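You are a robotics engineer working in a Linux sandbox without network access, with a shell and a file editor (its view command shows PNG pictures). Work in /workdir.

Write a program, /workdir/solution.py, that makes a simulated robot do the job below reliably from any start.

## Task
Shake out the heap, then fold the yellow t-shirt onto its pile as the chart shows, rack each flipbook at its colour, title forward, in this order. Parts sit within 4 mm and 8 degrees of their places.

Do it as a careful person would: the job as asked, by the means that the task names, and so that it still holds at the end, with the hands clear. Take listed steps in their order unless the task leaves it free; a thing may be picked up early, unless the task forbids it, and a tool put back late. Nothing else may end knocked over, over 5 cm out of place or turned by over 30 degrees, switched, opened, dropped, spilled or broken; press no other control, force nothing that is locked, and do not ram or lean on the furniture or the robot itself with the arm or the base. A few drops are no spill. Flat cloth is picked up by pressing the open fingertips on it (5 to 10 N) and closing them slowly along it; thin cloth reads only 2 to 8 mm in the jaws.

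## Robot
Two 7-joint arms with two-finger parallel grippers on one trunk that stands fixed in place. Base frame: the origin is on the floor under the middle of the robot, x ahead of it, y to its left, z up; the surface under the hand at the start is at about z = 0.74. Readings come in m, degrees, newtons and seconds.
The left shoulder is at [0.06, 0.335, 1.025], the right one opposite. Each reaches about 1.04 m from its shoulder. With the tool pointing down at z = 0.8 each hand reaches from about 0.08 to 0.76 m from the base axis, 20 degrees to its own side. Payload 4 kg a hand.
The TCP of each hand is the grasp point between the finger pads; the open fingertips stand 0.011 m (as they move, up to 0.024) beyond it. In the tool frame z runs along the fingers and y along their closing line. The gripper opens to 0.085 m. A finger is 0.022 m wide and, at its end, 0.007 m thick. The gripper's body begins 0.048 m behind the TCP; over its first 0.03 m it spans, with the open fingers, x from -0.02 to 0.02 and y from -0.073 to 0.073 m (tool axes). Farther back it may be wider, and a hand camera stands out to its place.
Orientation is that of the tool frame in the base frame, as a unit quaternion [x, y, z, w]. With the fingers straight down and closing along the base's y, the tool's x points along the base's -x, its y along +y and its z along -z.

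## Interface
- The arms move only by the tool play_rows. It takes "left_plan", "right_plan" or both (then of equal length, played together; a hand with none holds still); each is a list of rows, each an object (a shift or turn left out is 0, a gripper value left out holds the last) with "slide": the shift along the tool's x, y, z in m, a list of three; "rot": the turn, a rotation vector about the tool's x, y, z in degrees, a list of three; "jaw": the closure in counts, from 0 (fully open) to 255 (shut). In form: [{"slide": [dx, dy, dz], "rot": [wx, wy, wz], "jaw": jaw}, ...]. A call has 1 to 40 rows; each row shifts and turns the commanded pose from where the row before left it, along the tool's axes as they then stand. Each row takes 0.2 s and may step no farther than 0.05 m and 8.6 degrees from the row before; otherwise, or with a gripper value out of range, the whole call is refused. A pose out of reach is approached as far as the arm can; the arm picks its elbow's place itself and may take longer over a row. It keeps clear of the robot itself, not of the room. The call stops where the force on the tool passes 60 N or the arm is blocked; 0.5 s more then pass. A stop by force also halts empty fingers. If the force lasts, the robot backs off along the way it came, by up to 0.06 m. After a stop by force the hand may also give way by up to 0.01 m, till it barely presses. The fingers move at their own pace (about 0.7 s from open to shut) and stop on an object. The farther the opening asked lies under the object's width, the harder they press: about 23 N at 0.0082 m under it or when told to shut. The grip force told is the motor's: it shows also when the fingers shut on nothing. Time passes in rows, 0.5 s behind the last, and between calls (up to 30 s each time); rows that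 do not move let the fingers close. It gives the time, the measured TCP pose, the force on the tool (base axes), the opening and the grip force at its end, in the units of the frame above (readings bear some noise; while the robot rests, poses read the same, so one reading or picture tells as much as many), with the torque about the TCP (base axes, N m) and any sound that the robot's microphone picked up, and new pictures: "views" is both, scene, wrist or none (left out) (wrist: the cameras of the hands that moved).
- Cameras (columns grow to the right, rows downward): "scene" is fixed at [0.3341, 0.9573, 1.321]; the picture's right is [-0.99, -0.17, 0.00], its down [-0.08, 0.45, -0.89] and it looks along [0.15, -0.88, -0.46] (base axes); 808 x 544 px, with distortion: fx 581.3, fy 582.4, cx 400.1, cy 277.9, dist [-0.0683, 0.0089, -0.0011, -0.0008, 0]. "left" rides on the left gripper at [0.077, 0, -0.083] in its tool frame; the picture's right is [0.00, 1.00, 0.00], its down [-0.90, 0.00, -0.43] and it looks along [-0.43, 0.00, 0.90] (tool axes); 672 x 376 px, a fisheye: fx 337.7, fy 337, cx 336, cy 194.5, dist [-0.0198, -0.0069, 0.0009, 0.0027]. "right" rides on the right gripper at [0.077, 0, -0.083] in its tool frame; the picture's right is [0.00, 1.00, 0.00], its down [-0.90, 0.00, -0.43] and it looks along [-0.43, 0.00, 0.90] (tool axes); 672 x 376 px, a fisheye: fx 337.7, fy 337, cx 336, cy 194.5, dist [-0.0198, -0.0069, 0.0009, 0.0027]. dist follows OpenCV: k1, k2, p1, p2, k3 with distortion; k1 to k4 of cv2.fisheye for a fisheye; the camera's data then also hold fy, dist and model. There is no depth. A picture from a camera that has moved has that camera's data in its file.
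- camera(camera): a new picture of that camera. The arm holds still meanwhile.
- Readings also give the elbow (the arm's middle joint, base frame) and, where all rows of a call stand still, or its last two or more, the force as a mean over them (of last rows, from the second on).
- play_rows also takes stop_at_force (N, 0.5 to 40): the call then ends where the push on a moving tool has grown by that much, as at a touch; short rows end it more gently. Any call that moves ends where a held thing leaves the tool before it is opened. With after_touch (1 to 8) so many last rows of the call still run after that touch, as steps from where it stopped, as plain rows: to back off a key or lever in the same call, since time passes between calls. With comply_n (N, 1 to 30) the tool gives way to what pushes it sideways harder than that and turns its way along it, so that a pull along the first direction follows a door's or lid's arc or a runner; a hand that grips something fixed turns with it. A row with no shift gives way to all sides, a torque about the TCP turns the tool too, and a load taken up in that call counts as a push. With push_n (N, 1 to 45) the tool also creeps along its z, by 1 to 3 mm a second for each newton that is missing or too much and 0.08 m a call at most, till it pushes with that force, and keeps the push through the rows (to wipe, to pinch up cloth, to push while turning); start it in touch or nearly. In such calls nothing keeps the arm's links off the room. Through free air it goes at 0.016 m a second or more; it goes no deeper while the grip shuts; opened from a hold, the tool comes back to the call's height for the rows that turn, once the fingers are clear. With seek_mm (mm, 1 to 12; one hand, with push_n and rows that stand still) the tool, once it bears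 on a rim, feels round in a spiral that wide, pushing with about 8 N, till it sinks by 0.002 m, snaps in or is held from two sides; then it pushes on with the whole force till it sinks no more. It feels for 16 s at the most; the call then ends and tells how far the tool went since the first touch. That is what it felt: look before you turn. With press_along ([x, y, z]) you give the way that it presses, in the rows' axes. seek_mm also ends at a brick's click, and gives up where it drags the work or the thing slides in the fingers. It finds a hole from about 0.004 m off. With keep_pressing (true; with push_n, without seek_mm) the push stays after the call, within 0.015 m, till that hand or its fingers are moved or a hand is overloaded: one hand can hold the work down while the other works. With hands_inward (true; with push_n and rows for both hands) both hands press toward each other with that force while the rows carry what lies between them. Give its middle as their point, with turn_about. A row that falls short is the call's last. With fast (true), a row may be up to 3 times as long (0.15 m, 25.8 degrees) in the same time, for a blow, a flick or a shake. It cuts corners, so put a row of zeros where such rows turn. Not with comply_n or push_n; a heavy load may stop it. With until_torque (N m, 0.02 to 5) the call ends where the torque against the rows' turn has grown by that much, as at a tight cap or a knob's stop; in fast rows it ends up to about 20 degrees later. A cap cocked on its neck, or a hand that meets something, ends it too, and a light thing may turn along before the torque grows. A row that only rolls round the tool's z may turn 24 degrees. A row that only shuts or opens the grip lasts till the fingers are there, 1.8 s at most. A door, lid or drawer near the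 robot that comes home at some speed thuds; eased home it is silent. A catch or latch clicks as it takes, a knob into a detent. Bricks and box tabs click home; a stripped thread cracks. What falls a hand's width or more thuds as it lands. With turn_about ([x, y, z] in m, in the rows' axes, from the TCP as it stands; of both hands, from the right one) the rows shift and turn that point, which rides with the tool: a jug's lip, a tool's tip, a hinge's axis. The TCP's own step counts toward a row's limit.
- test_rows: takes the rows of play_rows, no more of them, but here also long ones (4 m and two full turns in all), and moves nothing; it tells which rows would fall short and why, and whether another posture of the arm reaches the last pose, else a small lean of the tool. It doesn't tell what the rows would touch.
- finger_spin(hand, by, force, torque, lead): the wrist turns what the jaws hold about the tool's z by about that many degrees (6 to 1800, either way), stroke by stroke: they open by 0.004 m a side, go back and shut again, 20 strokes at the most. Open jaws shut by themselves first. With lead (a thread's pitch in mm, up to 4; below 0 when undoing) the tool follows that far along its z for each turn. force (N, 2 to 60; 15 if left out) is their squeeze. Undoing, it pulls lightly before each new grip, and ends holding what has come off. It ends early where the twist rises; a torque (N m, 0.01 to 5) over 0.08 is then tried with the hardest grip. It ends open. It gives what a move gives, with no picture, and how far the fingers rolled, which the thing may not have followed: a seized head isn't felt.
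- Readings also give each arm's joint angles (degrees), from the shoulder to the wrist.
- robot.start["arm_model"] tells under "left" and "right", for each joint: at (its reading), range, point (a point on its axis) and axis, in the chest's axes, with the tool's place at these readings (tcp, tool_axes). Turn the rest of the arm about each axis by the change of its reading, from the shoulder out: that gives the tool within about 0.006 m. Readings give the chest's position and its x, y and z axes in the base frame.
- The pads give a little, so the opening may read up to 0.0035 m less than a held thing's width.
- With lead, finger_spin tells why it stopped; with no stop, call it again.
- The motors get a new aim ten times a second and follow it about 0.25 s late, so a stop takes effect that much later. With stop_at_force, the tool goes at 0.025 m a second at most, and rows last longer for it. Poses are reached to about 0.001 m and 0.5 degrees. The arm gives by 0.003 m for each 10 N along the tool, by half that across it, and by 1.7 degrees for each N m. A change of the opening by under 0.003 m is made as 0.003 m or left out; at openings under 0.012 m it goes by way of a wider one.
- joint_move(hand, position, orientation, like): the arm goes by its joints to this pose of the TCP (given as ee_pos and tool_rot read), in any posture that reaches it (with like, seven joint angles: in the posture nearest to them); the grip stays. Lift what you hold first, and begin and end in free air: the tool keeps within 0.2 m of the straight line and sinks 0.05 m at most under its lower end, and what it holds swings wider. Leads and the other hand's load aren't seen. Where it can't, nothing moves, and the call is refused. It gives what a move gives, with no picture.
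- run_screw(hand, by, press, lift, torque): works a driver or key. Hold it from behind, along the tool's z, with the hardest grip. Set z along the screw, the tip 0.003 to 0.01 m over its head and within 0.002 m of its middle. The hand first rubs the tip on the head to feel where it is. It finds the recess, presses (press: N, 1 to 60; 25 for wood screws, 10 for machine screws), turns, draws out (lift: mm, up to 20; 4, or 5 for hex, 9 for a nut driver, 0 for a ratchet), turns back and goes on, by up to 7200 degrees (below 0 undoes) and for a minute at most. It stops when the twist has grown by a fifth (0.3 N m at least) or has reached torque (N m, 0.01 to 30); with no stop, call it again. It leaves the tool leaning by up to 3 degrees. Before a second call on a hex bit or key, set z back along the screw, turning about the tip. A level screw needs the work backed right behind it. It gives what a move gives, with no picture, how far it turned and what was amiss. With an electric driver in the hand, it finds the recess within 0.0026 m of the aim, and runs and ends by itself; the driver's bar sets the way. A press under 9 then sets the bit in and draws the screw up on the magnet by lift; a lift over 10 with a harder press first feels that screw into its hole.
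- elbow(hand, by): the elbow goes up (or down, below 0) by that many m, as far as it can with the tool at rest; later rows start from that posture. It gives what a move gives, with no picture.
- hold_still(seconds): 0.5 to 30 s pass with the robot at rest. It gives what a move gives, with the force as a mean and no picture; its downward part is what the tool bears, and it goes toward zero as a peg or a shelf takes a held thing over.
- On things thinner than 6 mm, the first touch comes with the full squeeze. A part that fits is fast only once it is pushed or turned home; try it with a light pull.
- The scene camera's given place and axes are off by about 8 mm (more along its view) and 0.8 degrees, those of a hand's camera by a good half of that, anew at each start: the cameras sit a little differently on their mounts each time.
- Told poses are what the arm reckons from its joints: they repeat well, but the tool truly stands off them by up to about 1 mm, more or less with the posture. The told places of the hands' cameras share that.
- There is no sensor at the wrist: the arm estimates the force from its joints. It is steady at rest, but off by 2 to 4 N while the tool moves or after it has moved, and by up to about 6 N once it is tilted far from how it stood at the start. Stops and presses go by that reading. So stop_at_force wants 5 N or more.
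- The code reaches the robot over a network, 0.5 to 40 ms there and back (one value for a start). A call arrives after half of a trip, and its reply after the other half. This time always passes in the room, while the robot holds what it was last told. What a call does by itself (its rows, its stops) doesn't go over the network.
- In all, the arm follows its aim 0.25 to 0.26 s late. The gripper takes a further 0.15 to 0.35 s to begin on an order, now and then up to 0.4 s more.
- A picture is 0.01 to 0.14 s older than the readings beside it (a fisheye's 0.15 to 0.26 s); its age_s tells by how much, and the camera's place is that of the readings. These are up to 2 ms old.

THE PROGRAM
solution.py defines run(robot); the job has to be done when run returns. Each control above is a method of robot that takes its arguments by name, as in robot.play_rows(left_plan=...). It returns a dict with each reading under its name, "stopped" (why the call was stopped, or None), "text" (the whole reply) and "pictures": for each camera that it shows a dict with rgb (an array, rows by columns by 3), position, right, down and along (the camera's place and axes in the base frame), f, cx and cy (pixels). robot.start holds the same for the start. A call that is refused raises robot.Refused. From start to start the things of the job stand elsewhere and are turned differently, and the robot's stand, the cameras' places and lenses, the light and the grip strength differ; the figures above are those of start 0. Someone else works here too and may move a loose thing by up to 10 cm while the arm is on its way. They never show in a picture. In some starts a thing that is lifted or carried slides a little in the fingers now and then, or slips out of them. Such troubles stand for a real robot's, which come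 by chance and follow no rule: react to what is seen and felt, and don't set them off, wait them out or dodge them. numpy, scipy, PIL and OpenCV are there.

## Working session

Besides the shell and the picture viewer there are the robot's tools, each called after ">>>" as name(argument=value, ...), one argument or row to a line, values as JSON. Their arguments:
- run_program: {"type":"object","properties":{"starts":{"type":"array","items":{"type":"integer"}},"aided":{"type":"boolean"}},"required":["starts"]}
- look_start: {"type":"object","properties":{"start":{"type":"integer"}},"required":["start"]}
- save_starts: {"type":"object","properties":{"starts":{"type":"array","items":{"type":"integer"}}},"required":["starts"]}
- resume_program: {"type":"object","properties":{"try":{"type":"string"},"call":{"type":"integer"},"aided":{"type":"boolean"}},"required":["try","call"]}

Start 0 reads:
time: 0.0
left_ee_pos: [0.4576, 0.4286, 1.0918]
left_tool_rot: [-0.001, 1.0, 0.0, 0.0]
left_ft_force: [0.0, 0.0, 0.0]
left_torque: [0.0, 0.0, 0.0]
left_opening: 0.0852
left_gripper_force: 0.2
left_joint angles: [3.0, 13.5, 22.5, 83.3, -5.2, 84.3, -160.6]
left_elbow: [0.1599, 0.3311, 1.4331]
right_ee_pos: [0.374, -0.0396, 1.0505]
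right_tool_rot: [0.0, 1.0, -0.001, -0.001]
right_ft_force: [0.0, 0.0, 0.0]
right_torque: [0.0, 0.0, 0.0]
right_opening: 0.0852
right_gripper_force: 0.0
right_joint angles: [37.8, 17.0, -6.6, 85.6, 2.0, 77.7, 135.5]
right_elbow: [0.16, -0.2591, 1.4271]
chest position: [0.0001, -0.0001, 1.0247]
chest axes: [[1.0, 0.0004, 0.0], [-0.0004, 1.0, 0.0], [0.0, 0.0, 1.0]]
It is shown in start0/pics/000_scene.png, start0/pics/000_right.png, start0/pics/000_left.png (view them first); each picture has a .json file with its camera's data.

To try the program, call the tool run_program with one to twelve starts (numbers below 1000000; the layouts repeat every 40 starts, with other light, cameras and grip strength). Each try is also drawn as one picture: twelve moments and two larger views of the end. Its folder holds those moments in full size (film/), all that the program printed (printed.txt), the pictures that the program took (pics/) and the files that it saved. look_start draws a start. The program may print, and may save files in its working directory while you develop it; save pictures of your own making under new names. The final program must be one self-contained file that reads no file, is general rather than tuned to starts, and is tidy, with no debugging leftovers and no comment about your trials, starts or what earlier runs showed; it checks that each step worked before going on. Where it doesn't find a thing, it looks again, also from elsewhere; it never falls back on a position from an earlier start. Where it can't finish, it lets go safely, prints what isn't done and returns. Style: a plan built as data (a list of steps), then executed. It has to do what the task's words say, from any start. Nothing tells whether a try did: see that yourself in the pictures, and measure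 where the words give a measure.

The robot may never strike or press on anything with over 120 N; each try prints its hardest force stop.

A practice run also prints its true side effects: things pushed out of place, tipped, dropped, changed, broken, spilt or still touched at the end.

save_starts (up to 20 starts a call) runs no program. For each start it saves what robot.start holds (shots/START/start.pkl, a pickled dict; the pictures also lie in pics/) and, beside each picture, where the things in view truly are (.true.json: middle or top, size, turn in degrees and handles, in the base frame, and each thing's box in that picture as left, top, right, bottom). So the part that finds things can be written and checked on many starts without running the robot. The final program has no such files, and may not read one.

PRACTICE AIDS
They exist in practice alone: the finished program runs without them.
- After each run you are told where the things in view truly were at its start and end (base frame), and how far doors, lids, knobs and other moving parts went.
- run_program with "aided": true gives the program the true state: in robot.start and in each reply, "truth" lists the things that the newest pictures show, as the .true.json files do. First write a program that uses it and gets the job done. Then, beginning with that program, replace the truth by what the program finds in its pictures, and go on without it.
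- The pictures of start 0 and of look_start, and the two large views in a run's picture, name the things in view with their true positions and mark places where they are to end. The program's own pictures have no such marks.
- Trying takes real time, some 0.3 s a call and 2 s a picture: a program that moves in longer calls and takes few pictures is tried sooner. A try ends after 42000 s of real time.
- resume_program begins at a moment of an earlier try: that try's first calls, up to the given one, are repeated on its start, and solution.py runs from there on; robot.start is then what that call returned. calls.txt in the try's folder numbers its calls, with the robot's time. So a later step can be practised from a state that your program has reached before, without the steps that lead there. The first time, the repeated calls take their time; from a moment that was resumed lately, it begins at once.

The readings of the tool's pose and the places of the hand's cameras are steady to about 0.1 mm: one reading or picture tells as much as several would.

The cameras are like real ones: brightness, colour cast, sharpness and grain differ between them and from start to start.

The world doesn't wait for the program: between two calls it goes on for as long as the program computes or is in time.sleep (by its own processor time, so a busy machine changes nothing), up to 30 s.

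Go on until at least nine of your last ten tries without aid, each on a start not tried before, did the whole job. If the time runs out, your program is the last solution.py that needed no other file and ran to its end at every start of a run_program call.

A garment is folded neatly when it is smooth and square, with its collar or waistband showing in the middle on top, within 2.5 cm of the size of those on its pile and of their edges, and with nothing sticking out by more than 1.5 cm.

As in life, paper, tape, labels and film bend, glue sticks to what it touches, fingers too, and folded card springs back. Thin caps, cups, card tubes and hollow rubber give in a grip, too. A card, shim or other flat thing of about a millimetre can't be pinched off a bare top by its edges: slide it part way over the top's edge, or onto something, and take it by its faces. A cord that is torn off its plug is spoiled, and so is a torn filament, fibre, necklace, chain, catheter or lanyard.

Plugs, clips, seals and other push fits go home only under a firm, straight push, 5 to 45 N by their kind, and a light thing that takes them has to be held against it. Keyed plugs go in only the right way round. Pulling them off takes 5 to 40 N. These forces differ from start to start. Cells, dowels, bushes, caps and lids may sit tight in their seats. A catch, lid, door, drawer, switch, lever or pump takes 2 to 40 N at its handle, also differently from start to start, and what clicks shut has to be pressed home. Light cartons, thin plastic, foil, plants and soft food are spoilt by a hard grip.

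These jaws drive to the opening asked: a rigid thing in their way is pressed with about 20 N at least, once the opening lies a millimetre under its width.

```bash
cd /workdir; ls -laR . | head -50; cat start0/pics/*.json; nproc; free -g; python3 -c "import cv2, scipy, numpy, sys; print(cv2.__version__, scipy.__version__, numpy.__version__, sys.version)"
```

```text
.:
total 16
drwxr-xr-x  4 agent agent 4096 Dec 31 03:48 .
drwxr-xr-x 22 root  root  4096 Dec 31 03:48 ..
drwxr-xr-x  2 agent agent 4096 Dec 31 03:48 pics
drwxr-xr-x  3 agent agent 4096 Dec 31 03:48 start0

./pics:
total 8
drwxr-xr-x 2 agent agent 4096 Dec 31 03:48 .
drwxr-xr-x 4 agent agent 4096 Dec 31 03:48 ..

./start0:
total 12
drwxr-xr-x 3 agent agent 4096 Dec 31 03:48 .
drwxr-xr-x 4 agent agent 4096 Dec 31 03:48 ..
drwxr-xr-x 2 agent agent 4096 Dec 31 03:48 pics

./start0/pics:
total 1268
drwxr-xr-x 2 agent agent   4096 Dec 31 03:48 .
drwxr-xr-x 3 agent agent   4096 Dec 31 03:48 ..
-rw-r--r-- 1 agent agent    272 Jan  1  1970 000_left.json
-rw-r--r-- 1 agent agent 316188 Jan  1  1970 000_left.png
-rw-r--r-- 1 agent agent    274 Jan  1  1970 000_right.json
-rw-r--r-- 1 agent agent 356759 Jan  1  1970 000_right.png
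-rw-r--r-- 1 agent agent    276 Jan  1  1970 000_scene.json
-rw-r--r-- 1 agent agent 594521 Jan  1  1970 000_scene.png
{"position": [0.3814, 0.4287, 1.1749], "right": [-0.0012, 1.0, 0.0007], "down": [0.9031, 0.0008, 0.4294], "along": [0.4294, 0.0011, -0.9031], "f": 337.7, "cx": 336.0, "cy": 194.5, "fy": 337.0, "dist": [-0.0198, -0.0069, 0.0009, 0.0027], "model": "fisheye", "age_s": 0.175}{"position": [0.2972, -0.0385, 1.1333], "right": [-0.0005, 1.0, -0.0001], "down": [0.9037, 0.0005, 0.4281], "along": [0.4281, 0.0002, -0.9037], "f": 337.7, "cx": 336.0, "cy": 194.5, "fy": 337.0, "dist": [-0.0198, -0.0069, 0.0009, 0.0027], "model": "fisheye", "age_s": 0.234}{"position": [0.3341, 0.9573, 1.321], "right": [-0.9857, -0.1685, 0.0], "down": [-0.0775, 0.4534, -0.8879], "along": [0.1496, -0.8752, -0.46], "f": 581.3, "cx": 400.1, "cy": 277.9, "fy": 582.4, "dist": [-0.0683, 0.0089, -0.0011, -0.0008, 0], "model": "radial", "age_s": 0.029}2
               total        used        free      shared  buff/cache   available
Mem:               3           0           3           0           0           3
Swap:              0           0           0
4.12.0 1.16.1 2.3.5 3.13.15 (main, Aug  5 2026, 12:25:43) [GCC 15.3.0]
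```

View /workdir/start0/pics/000_scene.png

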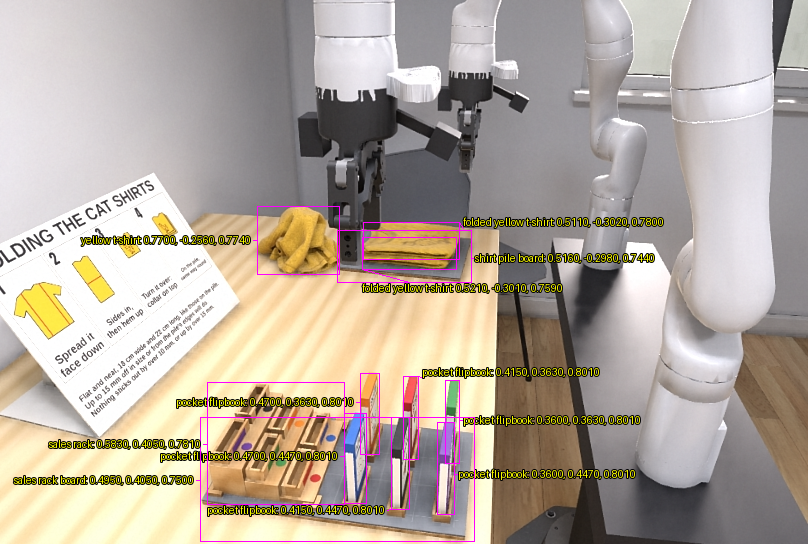

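View /workdir/start0/pics/000_right.png

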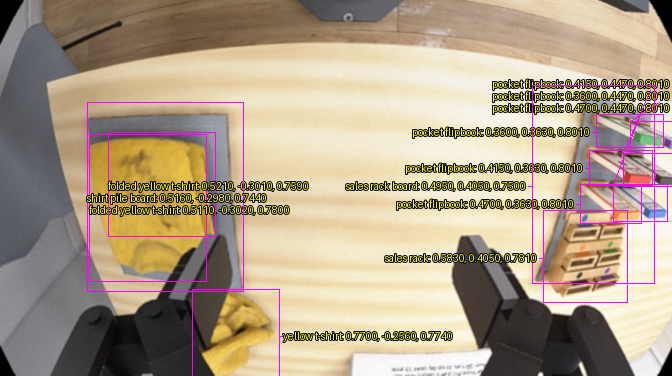

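View /workdir/start0/pics/000_left.png

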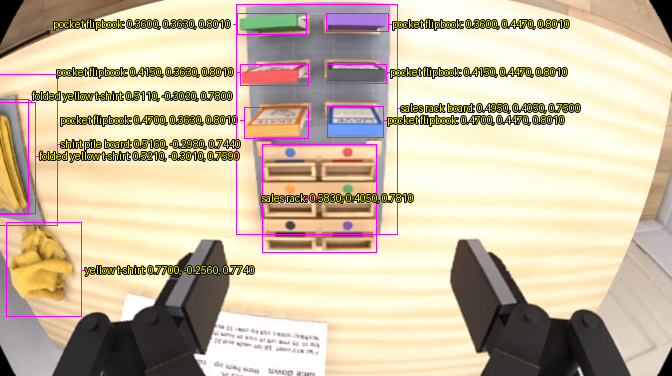

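>>> save_starts(
  starts=[0,1,2,3,4,5,6,7,8,9,10,11,12,13,14,15,16,17,18,19],
)

```text
shots/0: start.pkl, pics/000_scene.true.json, pics/000_right.true.json, pics/000_left.true.json
shots/1: start.pkl, pics/000_scene.true.json, pics/000_right.true.json, pics/000_left.true.json
shots/2: start.pkl, pics/000_scene.true.json, pics/000_right.true.json, pics/000_left.true.json
shots/3: start.pkl, pics/000_scene.true.json, pics/000_right.true.json, pics/000_left.true.json
shots/4: start.pkl, pics/000_scene.true.json, pics/000_right.true.json, pics/000_left.true.json
shots/5: start.pkl, pics/000_scene.true.json, pics/000_right.true.json, pics/000_left.true.json
shots/6: start.pkl, pics/000_scene.true.json, pics/000_right.true.json, pics/000_left.true.json
shots/7: start.pkl, pics/000_scene.true.json, pics/000_right.true.json, pics/000_left.true.json
shots/8: start.pkl, pics/000_scene.true.json, pics/000_right.true.json, pics/000_left.true.json
shots/9: start.pkl, pics/000_scene.true.json, pics/000_right.true.json, pics/000_left.true.json
shots/10: start.pkl, pics/000_scene.true.json, pics/000_right.true.json, pics/000_left.true.json
shots/11: start.pkl, pics/000_scene.true.json, pics/000_right.true.json, pics/000_left.true.json
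shots/12: start.pkl, pics/000_scene.true.json, pics/000_right.true.json, pics/000_left.true.json
shots/13: start.pkl, pics/000_scene.true.json, pics/000_right.true.json, pics/000_left.true.json
shots/14: start.pkl, pics/000_scene.true.json, pics/000_right.true.json, pics/000_left.true.json
shots/15: start.pkl, pics/000_scene.true.json, pics/000_right.true.json, pics/000_left.true.json
shots/16: start.pkl, pics/000_scene.true.json, pics/000_right.true.json, pics/000_left.true.json
shots/17: start.pkl, pics/000_scene.true.json, pics/000_right.true.json, pics/000_left.true.json
shots/18: start.pkl, pics/000_scene.true.json, pics/000_right.true.json, pics/000_left.true.json
shots/19: start.pkl, pics/000_scene.true.json, pics/000_right.true.json, pics/000_left.true.json
```

>>> look_start(
  start=1,
)

```text
time: 0.0
left_ee_pos: [0.4645, 0.2829, 1.0112]
left_tool_rot: [-0.002, 1.0, 0.0, 0.001]
left_ft_force: [0.0, 0.0, 0.0]
left_torque: [0.0, 0.0, 0.0]
left_opening: 0.0852
left_gripper_force: 0.0
left_joint angles: [-38.7, 31.7, -71.4, 93.4, 30.7, 77.4, 142.8]
left_elbow: [0.2219, 0.4731, 1.386]
right_ee_pos: [0.4496, -0.0944, 1.0282]
right_tool_rot: [-0.001, 1.0, 0.0, 0.0]
right_ft_force: [0.0, 0.0, 0.0]
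right_torque: [0.0, 0.0, 0.0]
right_opening: 0.0852
right_gripper_force: 0.0
right_joint angles: [11.1, 24.0, -30.0, 82.8, 12.1, 76.4, 138.2]
right_elbow: [0.2261, -0.304, 1.4099]
chest position: [-0.0, -0.0001, 1.0246]
chest axes: [[1.0, 0.0004, 0.0], [-0.0004, 1.0, 0.0], [0.0, 0.0, 1.0]]
pictures: runs/002_start1/pics/000_scene.png, runs/002_start1/pics/000_right.png, runs/002_start1/pics/000_left.png
```

```bash
cd /workdir; ls shots/0 shots/0/pics; cat shots/0/pics/000_scene.true.json; echo; python3 -c "
import pickle
s=pickle.load(open('shots/0/start.pkl','rb'))
for k,v in s.items():
    if k=='pictures':
        for c,p in v.items(): print(c,{a:(b if a!='rgb' else b.shape) for a,b in p.items()})
    else: print(k, ':', v)
"
```

```text
shots/0:
pics
start.pkl

shots/0/pics:
000_left.json
000_left.png
000_left.true.json
000_right.json
000_right.png
000_right.true.json
000_scene.json
000_scene.png
000_scene.true.json
{"time_s": 0.0, "things": [{"name": "yellow t-shirt", "centre": [0.77, -0.256, 0.774], "corners": [[0.666, -0.247, 0.742], [0.86, -0.347, 0.745], [0.879, -0.26, 0.753], [0.764, -0.146, 0.749]], "top_z": 0.86, "own_corners": [[0.838, -0.246, 0.742], [0.783, -0.253, 0.741], [0.729, -0.167, 0.741], [0.841, -0.328, 0.745]], "lies_open": 0.21, "neck": [0.679, -0.264, 0.742], "box": [257, 206, 339, 274]}, {"name": "pocket flipbook", "centre": [0.415, 0.363, 0.801], "size": [0.056, 0.012, 0.104], "yaw": -90.0, "tilt": 0, "foot_top_z": [0.749, 0.853], "box": [403, 376, 418, 459]}, {"name": "pocket flipbook", "centre": [0.47, 0.447, 0.801], "size": [0.056, 0.012, 0.104], "yaw": -90.0, "tilt": 0, "foot_top_z": [0.749, 0.853], "box": [344, 413, 366, 503]}, {"name": "pocket flipbook", "centre": [0.36, 0.363, 0.801], "size": [0.056, 0.012, 0.104], "yaw": -90.0, "tilt":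 0, "foot_top_z": [0.749, 0.853], "box": [445, 380, 459, 463]}, {"name": "pocket flipbook", "centre": [0.47, 0.363, 0.801], "size": [0.056, 0.012, 0.104], "yaw": -90.0, "tilt": 0, "foot_top_z": [0.749, 0.853], "box": [360, 373, 379, 454]}, {"name": "pocket flipbook", "centre": [0.36, 0.447, 0.801], "size": [0.056, 0.012, 0.104], "yaw": -90.0, "tilt": 0, "foot_top_z": [0.749, 0.853], "box": [437, 422, 454, 514]}, {"name": "pocket flipbook", "centre": [0.415, 0.447, 0.801], "size": [0.056, 0.012, 0.104], "yaw": -90.0, "tilt": 0, "foot_top_z": [0.749, 0.853], "box": [391, 417, 409, 509]}, {"name": "sales rack board", "centre": [0.495, 0.405, 0.75], "size": [0.18, 0.33, 0.021], "yaw": -90.0, "tilt": 0, "foot_top_z": [0.74, 0.761], "box": [200, 417, 474, 541]}, {"name": "sales rack", "centre": [0.583, 0.405, 0.781], "size": [0.152, 0.132, 0.064], "yaw": -90.0, "tilt": 0, "foot_top_z": [0.749, 0.813], "box": [207, 382, 344, 504]}, {"name": "folded yellow t-shirt", "centre": [0.511, -0.302, 0.78], "size": [0.189, 0.229, 0.021], "yaw": -92.0, "tilt": 0, "foot_top_z": [0.77, 0.791], "box": [363, 222, 459, 259]}, {"name": "folded yellow t-shirt", "centre": [0.521, -0.301, 0.759], "size": [0.189, 0.229, 0.021], "yaw": -94.0, "tilt": 0, "foot_top_z": [0.747, 0.771], "box": [362, 237, 456, 269]}, {"name": "shirt pile board", "centre": [0.516, -0.298, 0.744], "size": [0.23, 0.28, 0.009], "yaw": -93.0, "tilt": 0, "foot_top_z": [0.74, 0.749], "box": [337, 230, 471, 282]}]}
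stopped : None
text : time: 0.0
left_ee_pos: [0.4576, 0.4286, 1.0918]
left_tool_rot: [-0.001, 1.0, 0.0, 0.0]
left_ft_force: [0.0, 0.0, 0.0]
left_torque: [0.0, 0.0, 0.0]
left_opening: 0.0852
left_gripper_force: 0.2
left_joint angles: [3.0, 13.5, 22.5, 83.3, -5.2, 84.3, -160.6]
left_elbow: [0.1599, 0.3311, 1.4331]
right_ee_pos: [0.374, -0.0396, 1.0505]
right_tool_rot: [0.0, 1.0, -0.001, -0.001]
right_ft_force: [0.0, 0.0, 0.0]
right_torque: [0.0, 0.0, 0.0]
right_opening: 0.0852
right_gripper_force: 0.0
right_joint angles: [37.8, 17.0, -6.6, 85.6, 2.0, 77.7, 135.5]
right_elbow: [0.16, -0.2591, 1.4271]
chest position: [0.0001, -0.0001, 1.0247]
chest axes: [[1.0, 0.0004, 0.0], [-0.0004, 1.0, 0.0], [0.0, 0.0, 1.0]]
time : 0.0
left_ee_pos : [0.4576, 0.4286, 1.0918]
left_tool_rot : [-0.001, 1.0, 0.0, 0.0]
left_ft_force : [0.0, 0.0, 0.0]
left_torque : [0.0, 0.0, 0.0]
left_opening : 0.0852
left_gripper_force : 0.2
left_joint angles : [3.0, 13.5, 22.5, 83.3, -5.2, 84.3, -160.6]
left_elbow : [0.1599, 0.3311, 1.4331]
right_ee_pos : [0.374, -0.0396, 1.0505]
right_tool_rot : [0.0, 1.0, -0.001, -0.001]
right_ft_force : [0.0, 0.0, 0.0]
right_torque : [0.0, 0.0, 0.0]
right_opening : 0.0852
right_gripper_force : 0.0
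right_joint angles : [37.8, 17.0, -6.6, 85.6, 2.0, 77.7, 135.5]
right_elbow : [0.16, -0.2591, 1.4271]
chest position : [0.0001, -0.0001, 1.0247]
chest axes : [[1.0, 0.0004, 0.0], [-0.0004, 1.0, 0.0], [0.0, 0.0, 1.0]]
scene {'position': array([0.3341, 0.9573, 1.321 ]), 'right': array([-0.9857, -0.1685,  0.    ]), 'down': array([-0.0775,  0.4534, -0.8879]), 'along': array([ 0.1496, -0.8752, -0.46  ]), 'f': 581.3, 'cx': 400.1, 'cy': 277.9, 'fy': 582.4, 'dist': array([-0.0683,  0.0089, -0.0011, -0.0008,  0.    ]), 'model': 'radial', 'age_s': 0.029, 'rgb': (544, 808, 3)}
right {'position': array([ 0.2972, -0.0385,  1.1333]), 'right': array([-5.e-04,  1.e+00, -1.e-04]), 'down': array([9.037e-01, 5.000e-04, 4.281e-01]), 'along': array([ 4.281e-01,  2.000e-04, -9.037e-01]), 'f': 337.7, 'cx': 336.0, 'cy': 194.5, 'fy': 337.0, 'dist': array([-0.0198, -0.0069,  0.0009,  0.0027]), 'model': 'fisheye', 'age_s': 0.234, 'rgb': (376, 672, 3)}
left {'position': array([0.3814, 0.4287, 1.1749]), 'right': array([-1.2e-03,  1.0e+00,  7.0e-04]), 'down': array([9.031e-01, 8.000e-04, 4.294e-01]), 'along': array([ 0.4294,  0.0011, -0.9031]), 'f': 337.7, 'cx': 336.0, 'cy': 194.5, 'fy': 337.0, 'dist': array([-0.0198, -0.0069,  0.0009,  0.0027]), 'model': 'fisheye', 'age_s': 0.175, 'rgb': (376, 672, 3)}
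arm_model : {'left': {'at': [2.99, 13.48, 22.51, 83.29, -5.17, 84.26, -160.56], 'range': [[-175.0, 175.0], [-126.0, 126.0], [-175.0, 175.0], [2.0, 145.0], [-175.0, 175.0], [-117.0, 117.0], [-175.0, 175.0]], 'point': [[0.06, 0.33, -0.1284], [0.0603, 0.3354, 0.0], [0.1096, 0.3392, 0.2046], [0.1606, 0.3306, 0.4086], [0.3582, 0.3937, 0.3871], [0.4576, 0.4287, 0.3765], [0.4577, 0.4284, 0.2091]], 'axis': [[0.0, 0.0, -1.0], [0.0522, 0.9986, 0.0], [0.2327, -0.0122, 0.9725], [-0.3235, 0.942, 0.0892], [0.9381, 0.3317, -0.1002], [-0.3334, 0.9428, -0.0004], [-0.0001, -0.0005, -1.0]], 'slides': [False, False, False, False, False, False, False], 'tcp': [0.4576, 0.4284, 0.067], 'tool_axes': [[-1.0, -0.0006, 0.0001], [-0.0006, 1.0, -0.0005], [-0.0001, -0.0005, -1.0]]}, 'right': {'at': [37.77, 17.0, -6.61, 85.55, 1.98, 77.66, 135.51], 'range': [[-175.0, 175.0], [-126.0, 126.0], [-175.0, 175.0], [2.0, 145.0], [-175.0, 175.0], [-117.0, 117.0], [-175.0, 175.0]], 'point': [[0.06, -0.33, -0.1284], [0.0633, -0.3342, 0.0], [0.1158, -0.3016, 0.2012], [0.16, -0.2594, 0.4026], [0.3007, -0.1121, 0.3579], [0.3744, -0.0395, 0.3351], [0.374, -0.0395, 0.1677]], 'axis': [[0.0, 0.0, 1.0], [-0.6125, 0.7905, 0.0], [-0.2311, -0.1791, -0.9563], [-0.6954, 0.7179, 0.0336], [-0.6964, -0.6846, 0.2154], [-0.7011, 0.7131, 0.0], [0.0012, 0.0012, 1.0]], 'slides': [False, False, False, False, False, False, False], 'tcp': [0.3739, -0.0397, 0.0256], 'tool_axes': [[-1.0, -0.0004, 0.0012], [-0.0004, 1.0, -0.0012], [-0.0012, -0.0012, -1.0]]}}
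```

```bash
cd /workdir; mkdir -p tmp; python3 -c "
import cv2, numpy as np
for g in range(2):
    ims=[cv2.imread(f'shots/{i}/pics/000_scene.png') for i in range(g*10,g*10+10)]
    ims=[cv2.resize(i,(606,408)) for i in ims]
    for k,i in enumerate(ims): cv2.putText(i,str(g*10+k),(10,30),0,1,(0,0,255),2)
    ims+= [np.zeros_like(ims[0])]*2
    cv2.imwrite(f'tmp/m{g}.png',np.vstack([np.hstack(ims[r*3:r*3+3]) for r in range(4)]))
"
```

```text
(no output)
```

View /workdir/tmp/m0.png

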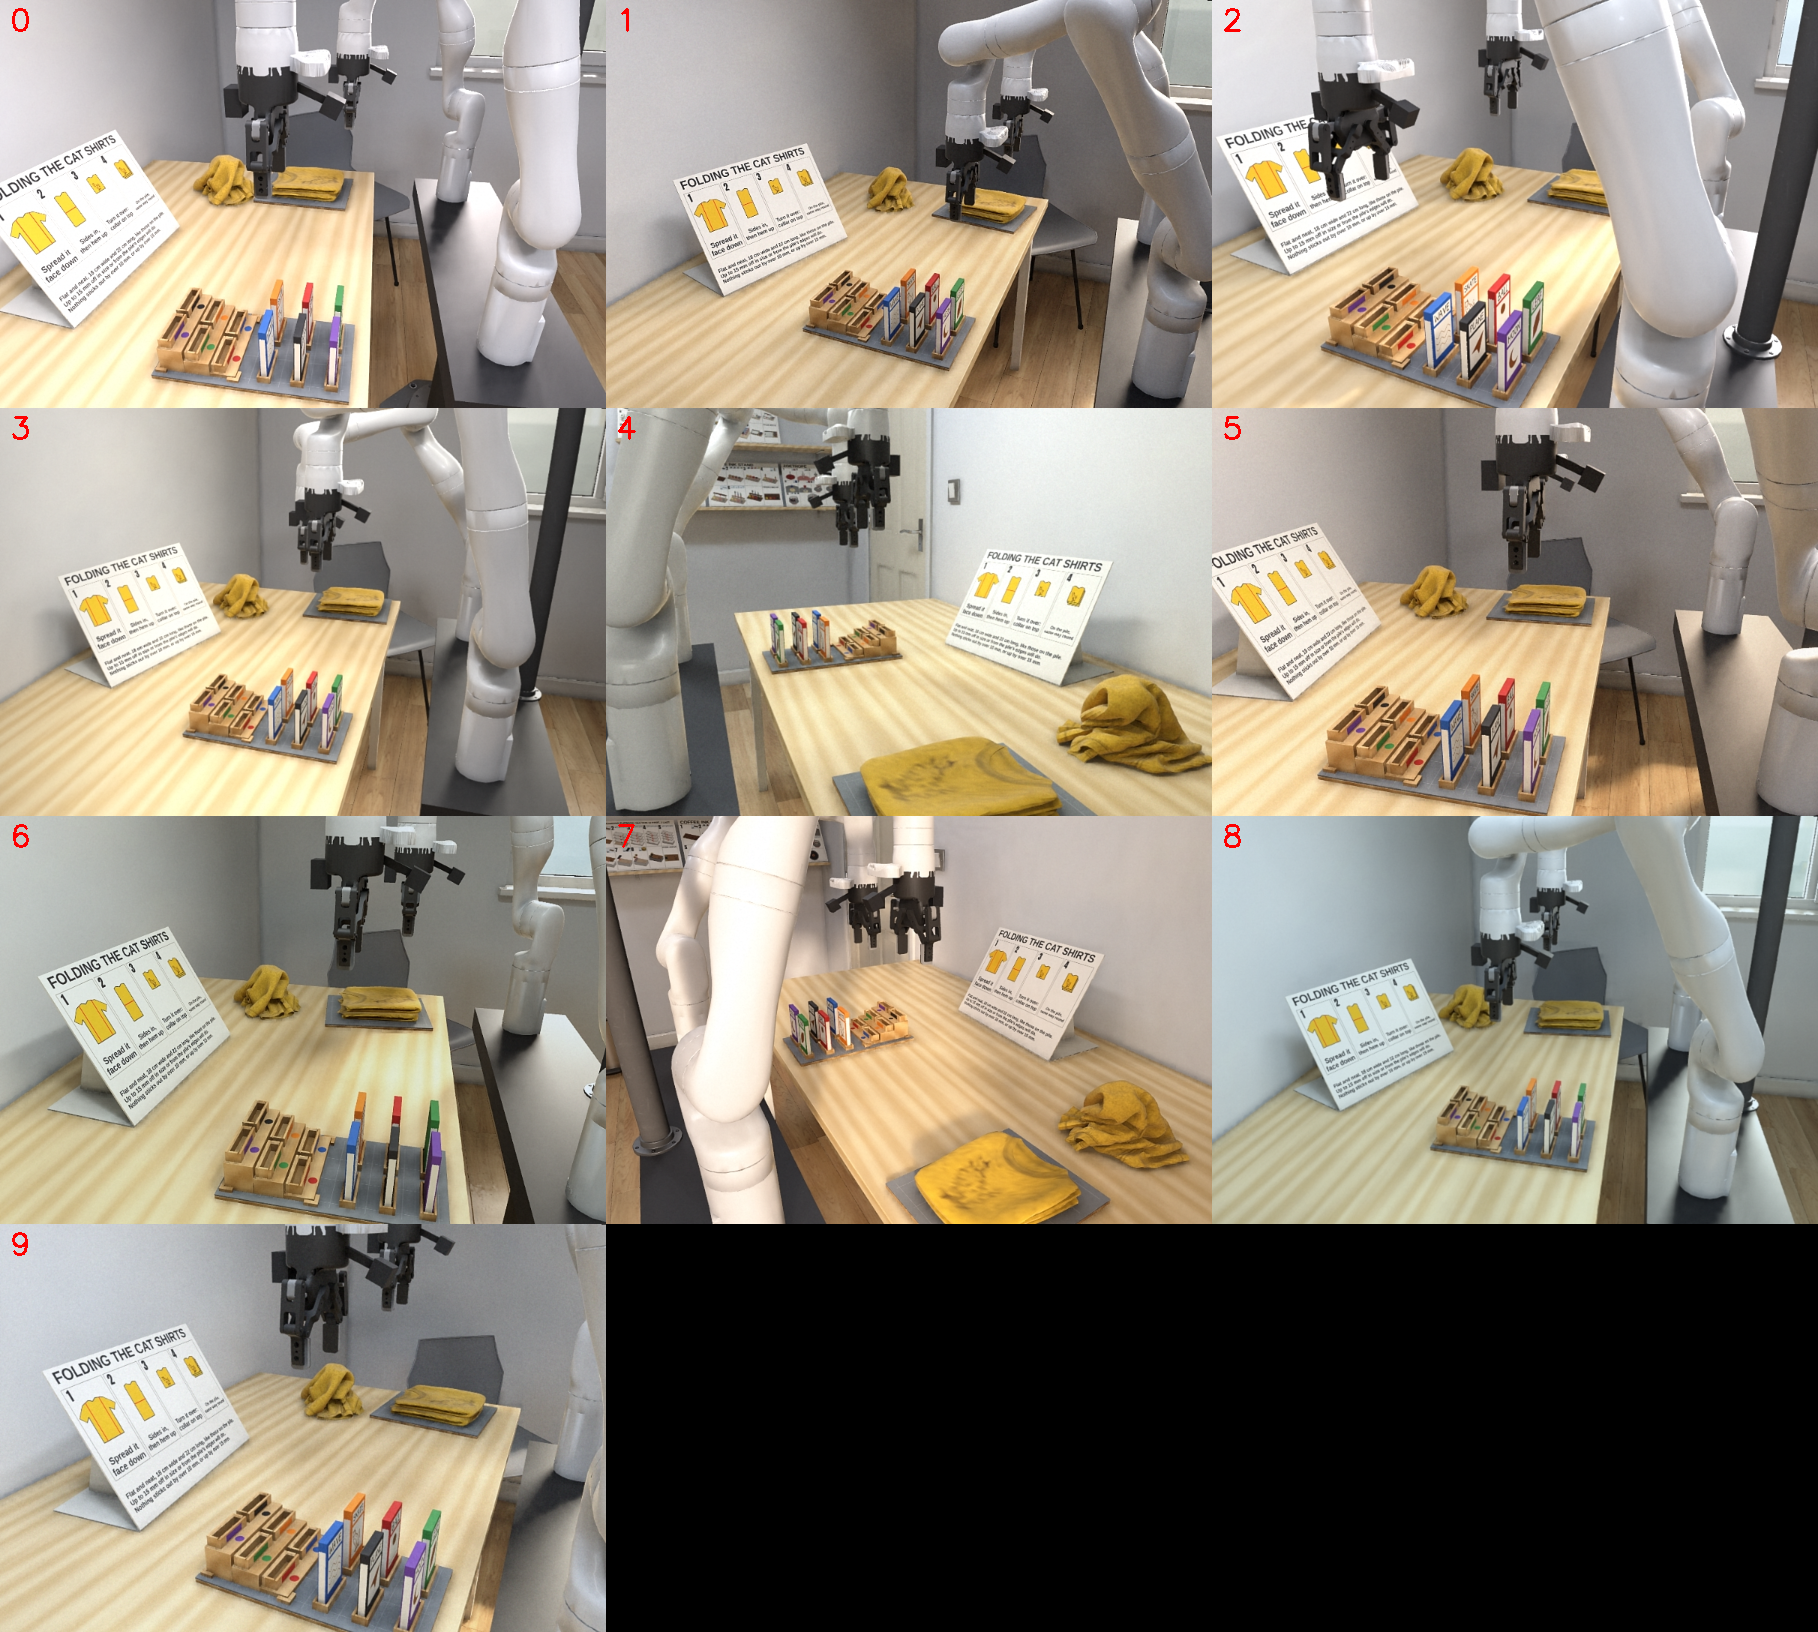

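View /workdir/tmp/m1.png

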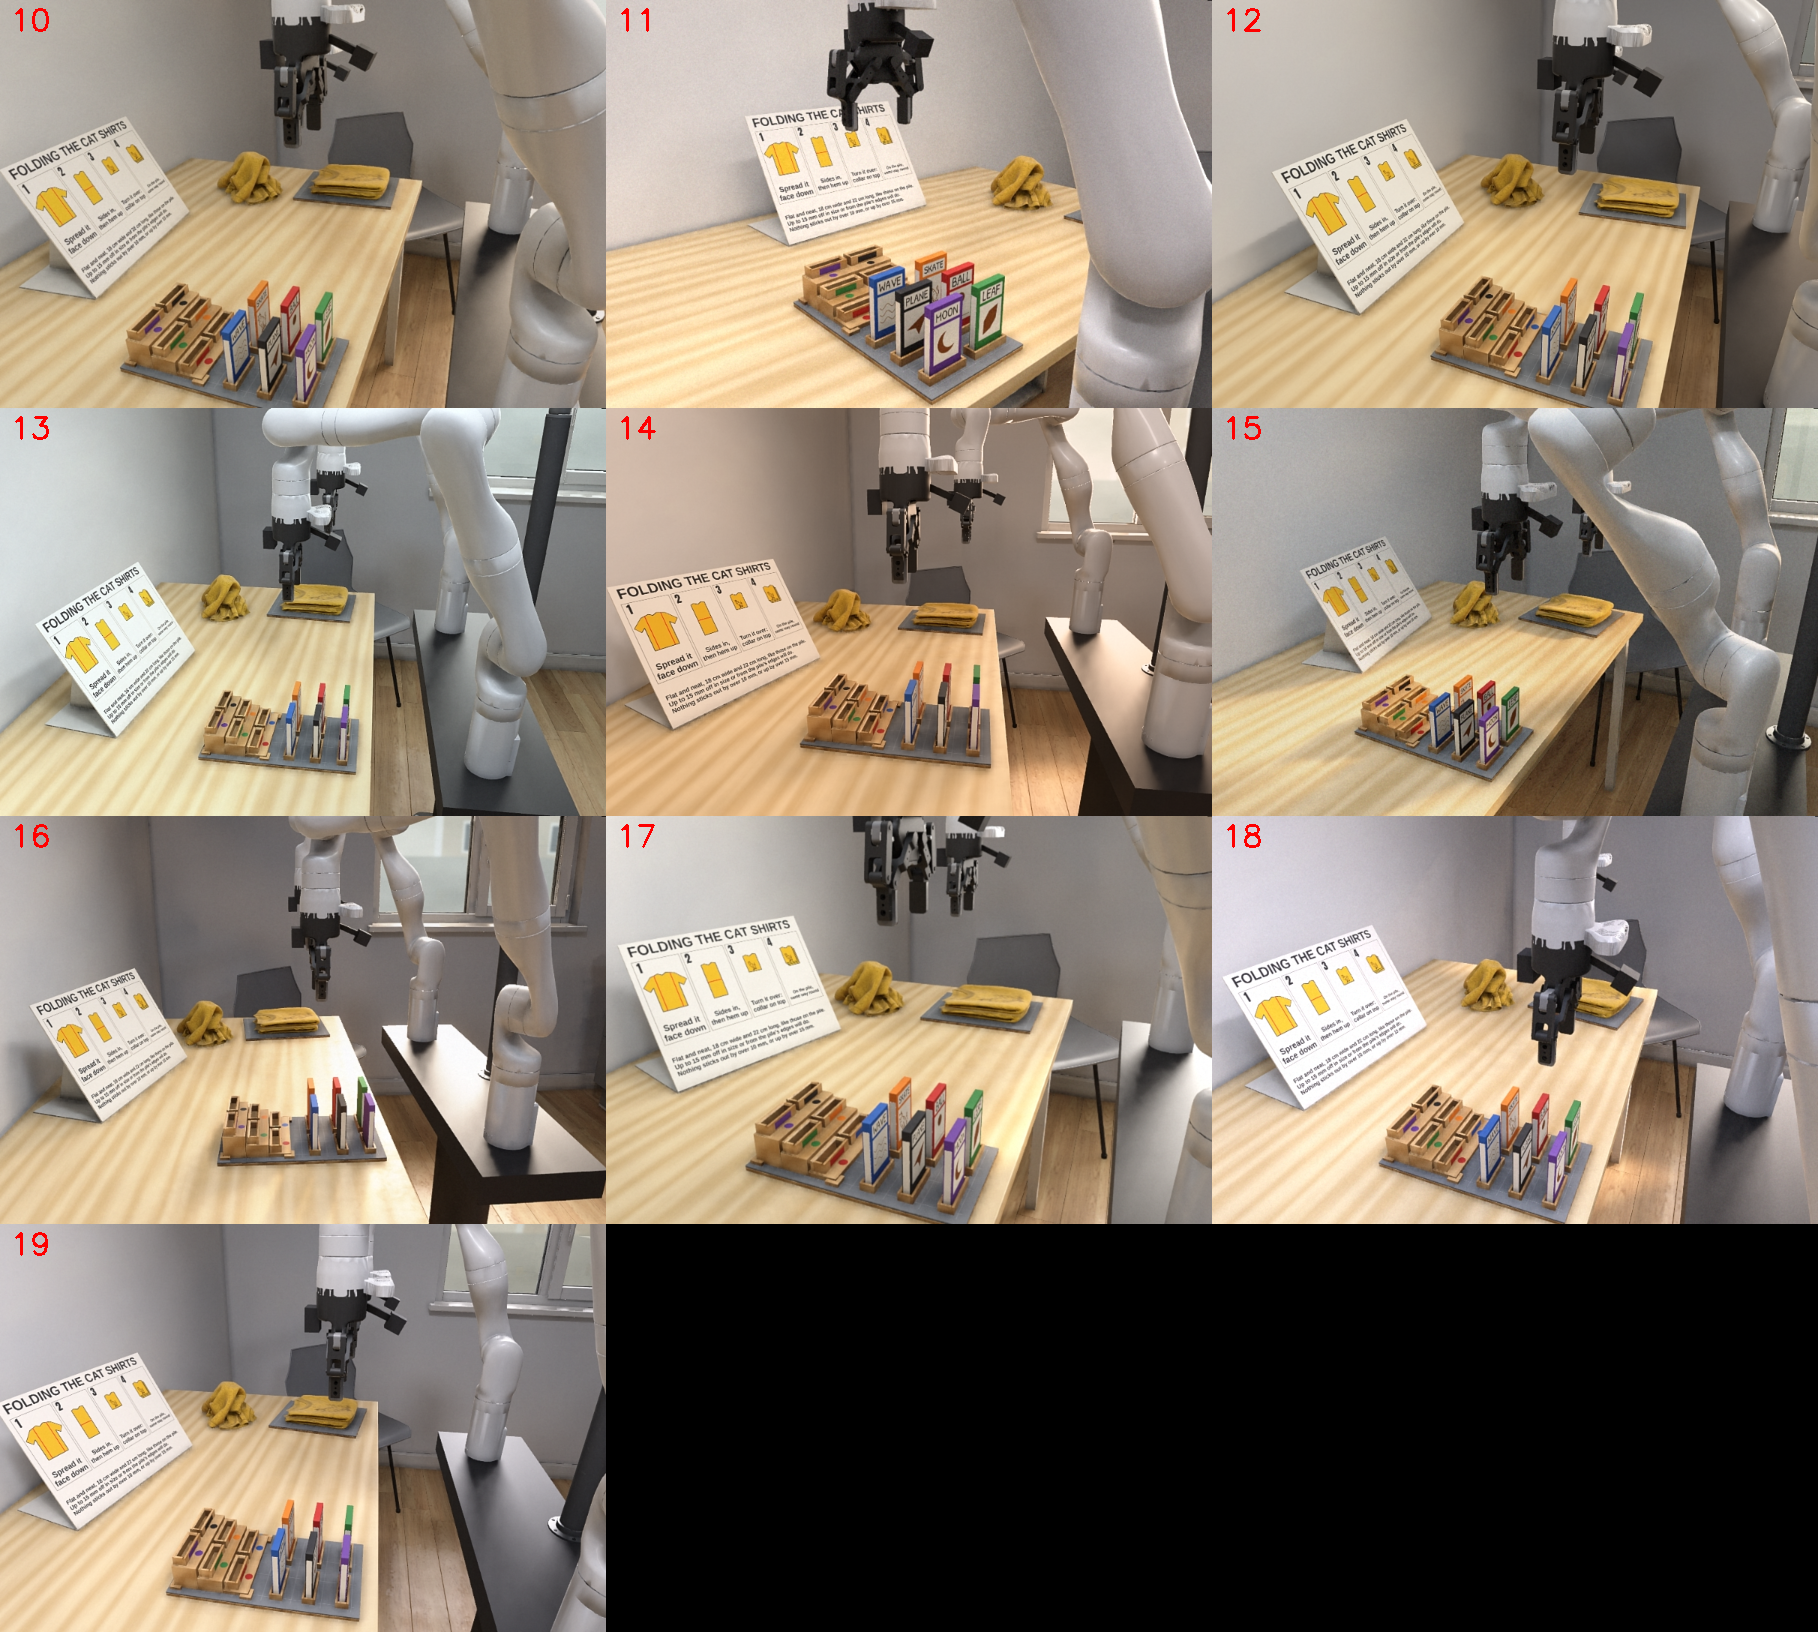

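>>> save_starts(
  starts=[20,21,22,23,24,25,26,27,28,29,30,31,32,33,34,35,36,37,38,39],
)

```text
shots/20: start.pkl, pics/000_scene.true.json, pics/000_right.true.json, pics/000_left.true.json
shots/21: start.pkl, pics/000_scene.true.json, pics/000_right.true.json, pics/000_left.true.json
shots/22: start.pkl, pics/000_scene.true.json, pics/000_right.true.json, pics/000_left.true.json
shots/23: start.pkl, pics/000_scene.true.json, pics/000_right.true.json, pics/000_left.true.json
shots/24: start.pkl, pics/000_scene.true.json, pics/000_right.true.json, pics/000_left.true.json
shots/25: start.pkl, pics/000_scene.true.json, pics/000_right.true.json, pics/000_left.true.json
shots/26: start.pkl, pics/000_scene.true.json, pics/000_right.true.json, pics/000_left.true.json
shots/27: start.pkl, pics/000_scene.true.json, pics/000_right.true.json, pics/000_left.true.json
shots/28: start.pkl, pics/000_scene.true.json, pics/000_right.true.json, pics/000_left.true.json
shots/29: start.pkl, pics/000_scene.true.json, pics/000_right.true.json, pics/000_left.true.json
shots/30: start.pkl, pics/000_scene.true.json, pics/000_right.true.json, pics/000_left.true.json
shots/31: start.pkl, pics/000_scene.true.json, pics/000_right.true.json, pics/000_left.true.json
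shots/32: start.pkl, pics/000_scene.true.json, pics/000_right.true.json, pics/000_left.true.json
shots/33: start.pkl, pics/000_scene.true.json, pics/000_right.true.json, pics/000_left.true.json
shots/34: start.pkl, pics/000_scene.true.json, pics/000_right.true.json, pics/000_left.true.json
shots/35: start.pkl, pics/000_scene.true.json, pics/000_right.true.json, pics/000_left.true.json
shots/36: start.pkl, pics/000_scene.true.json, pics/000_right.true.json, pics/000_left.true.json
shots/37: start.pkl, pics/000_scene.true.json, pics/000_right.true.json, pics/000_left.true.json
shots/38: start.pkl, pics/000_scene.true.json, pics/000_right.true.json, pics/000_left.true.json
shots/39: start.pkl, pics/000_scene.true.json, pics/000_right.true.json, pics/000_left.true.json
```

```bash
cd /workdir; python3 -c "
import json,glob,pickle
import numpy as np
for i in range(40):
    T={}
    for c in ['scene','left','right']:
        try: d=json.load(open(f'shots/{i}/pics/000_{c}.true.json'))
        except: continue
        for t in d['things']:
            T.setdefault(t['name'],[])
            if not any(u['centre']==t['centre'] for u in T[t['name']]): T[t['name']].append(t)
    if not T: continue
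    s=pickle.load(open(f'shots/{i}/start.pkl','rb'))
    h=T['yellow t-shirt'][0]
    b=T['sales rack board'][0]; p=T['shirt pile board'][0]
    print(i,'heap',h['centre'],h['top_z'],h['lies_open'],'neck',h['neck'],'rack',b['centre'],b['yaw'],'pile',p['centre'],p['yaw'],[ (f['centre'],f['yaw']) for f in T['folded yellow t-shirt']][:1], set(T)-{'yellow t-shirt','sales rack board','shirt pile board','folded yellow t-shirt','sales rack','pocket flipbook'}, s['chest position'][2])
"; python3 -c "
import cv2
a=cv2.imread('/workdir/shots/17/pics/000_scene.png')[120:380,0:330]
b=cv2.imread('/workdir/shots/14/pics/000_scene.png')[180:440,0:330]
import numpy as np
cv2.imwrite('/workdir/tmp/c.png',cv2.resize(np.hstack([a,b]),None,fx=3,fy=3,interpolation=cv2.INTER_CUBIC))"
```

```text
0 heap [0.77, -0.256, 0.774] 0.86 0.21 neck [0.679, -0.264, 0.742] rack [0.495, 0.405, 0.75] -90.0 pile [0.516, -0.298, 0.744] -93.0 [([0.511, -0.302, 0.78], -92.0)] set() 1.0247
1 heap [0.913, -0.327, 0.774] 0.86 0.21 neck [0.825, -0.301, 0.742] rack [0.595, 0.355, 0.75] -90.0 pile [0.575, -0.346, 0.744] -98.0 [([0.569, -0.35, 0.78], -96.0)] set() 1.0246
2 heap [0.696, -0.458, 0.774] 0.86 0.21 neck [0.605, -0.461, 0.742] rack [0.395, 0.205, 0.75] -90.0 pile [0.365, -0.534, 0.744] -92.0 [([0.36, -0.539, 0.78], -90.0)] set() 1.0249
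3 heap [0.831, -0.368, 0.774] 0.86 0.21 neck [0.739, -0.371, 0.742] rack [0.495, 0.305, 0.75] -90.0 pile [0.466, -0.464, 0.744] -88.0 [([0.461, -0.468, 0.78], -87.0)] set() 1.0247Traceback (most recent call last):
  File "<string>", line 15, in <module>
    b=T['sales rack board'][0]; p=T['shirt pile board'][0]
                                  ~^^^^^^^^^^^^^^^^^^^^
KeyError: 'shirt pile board'
```

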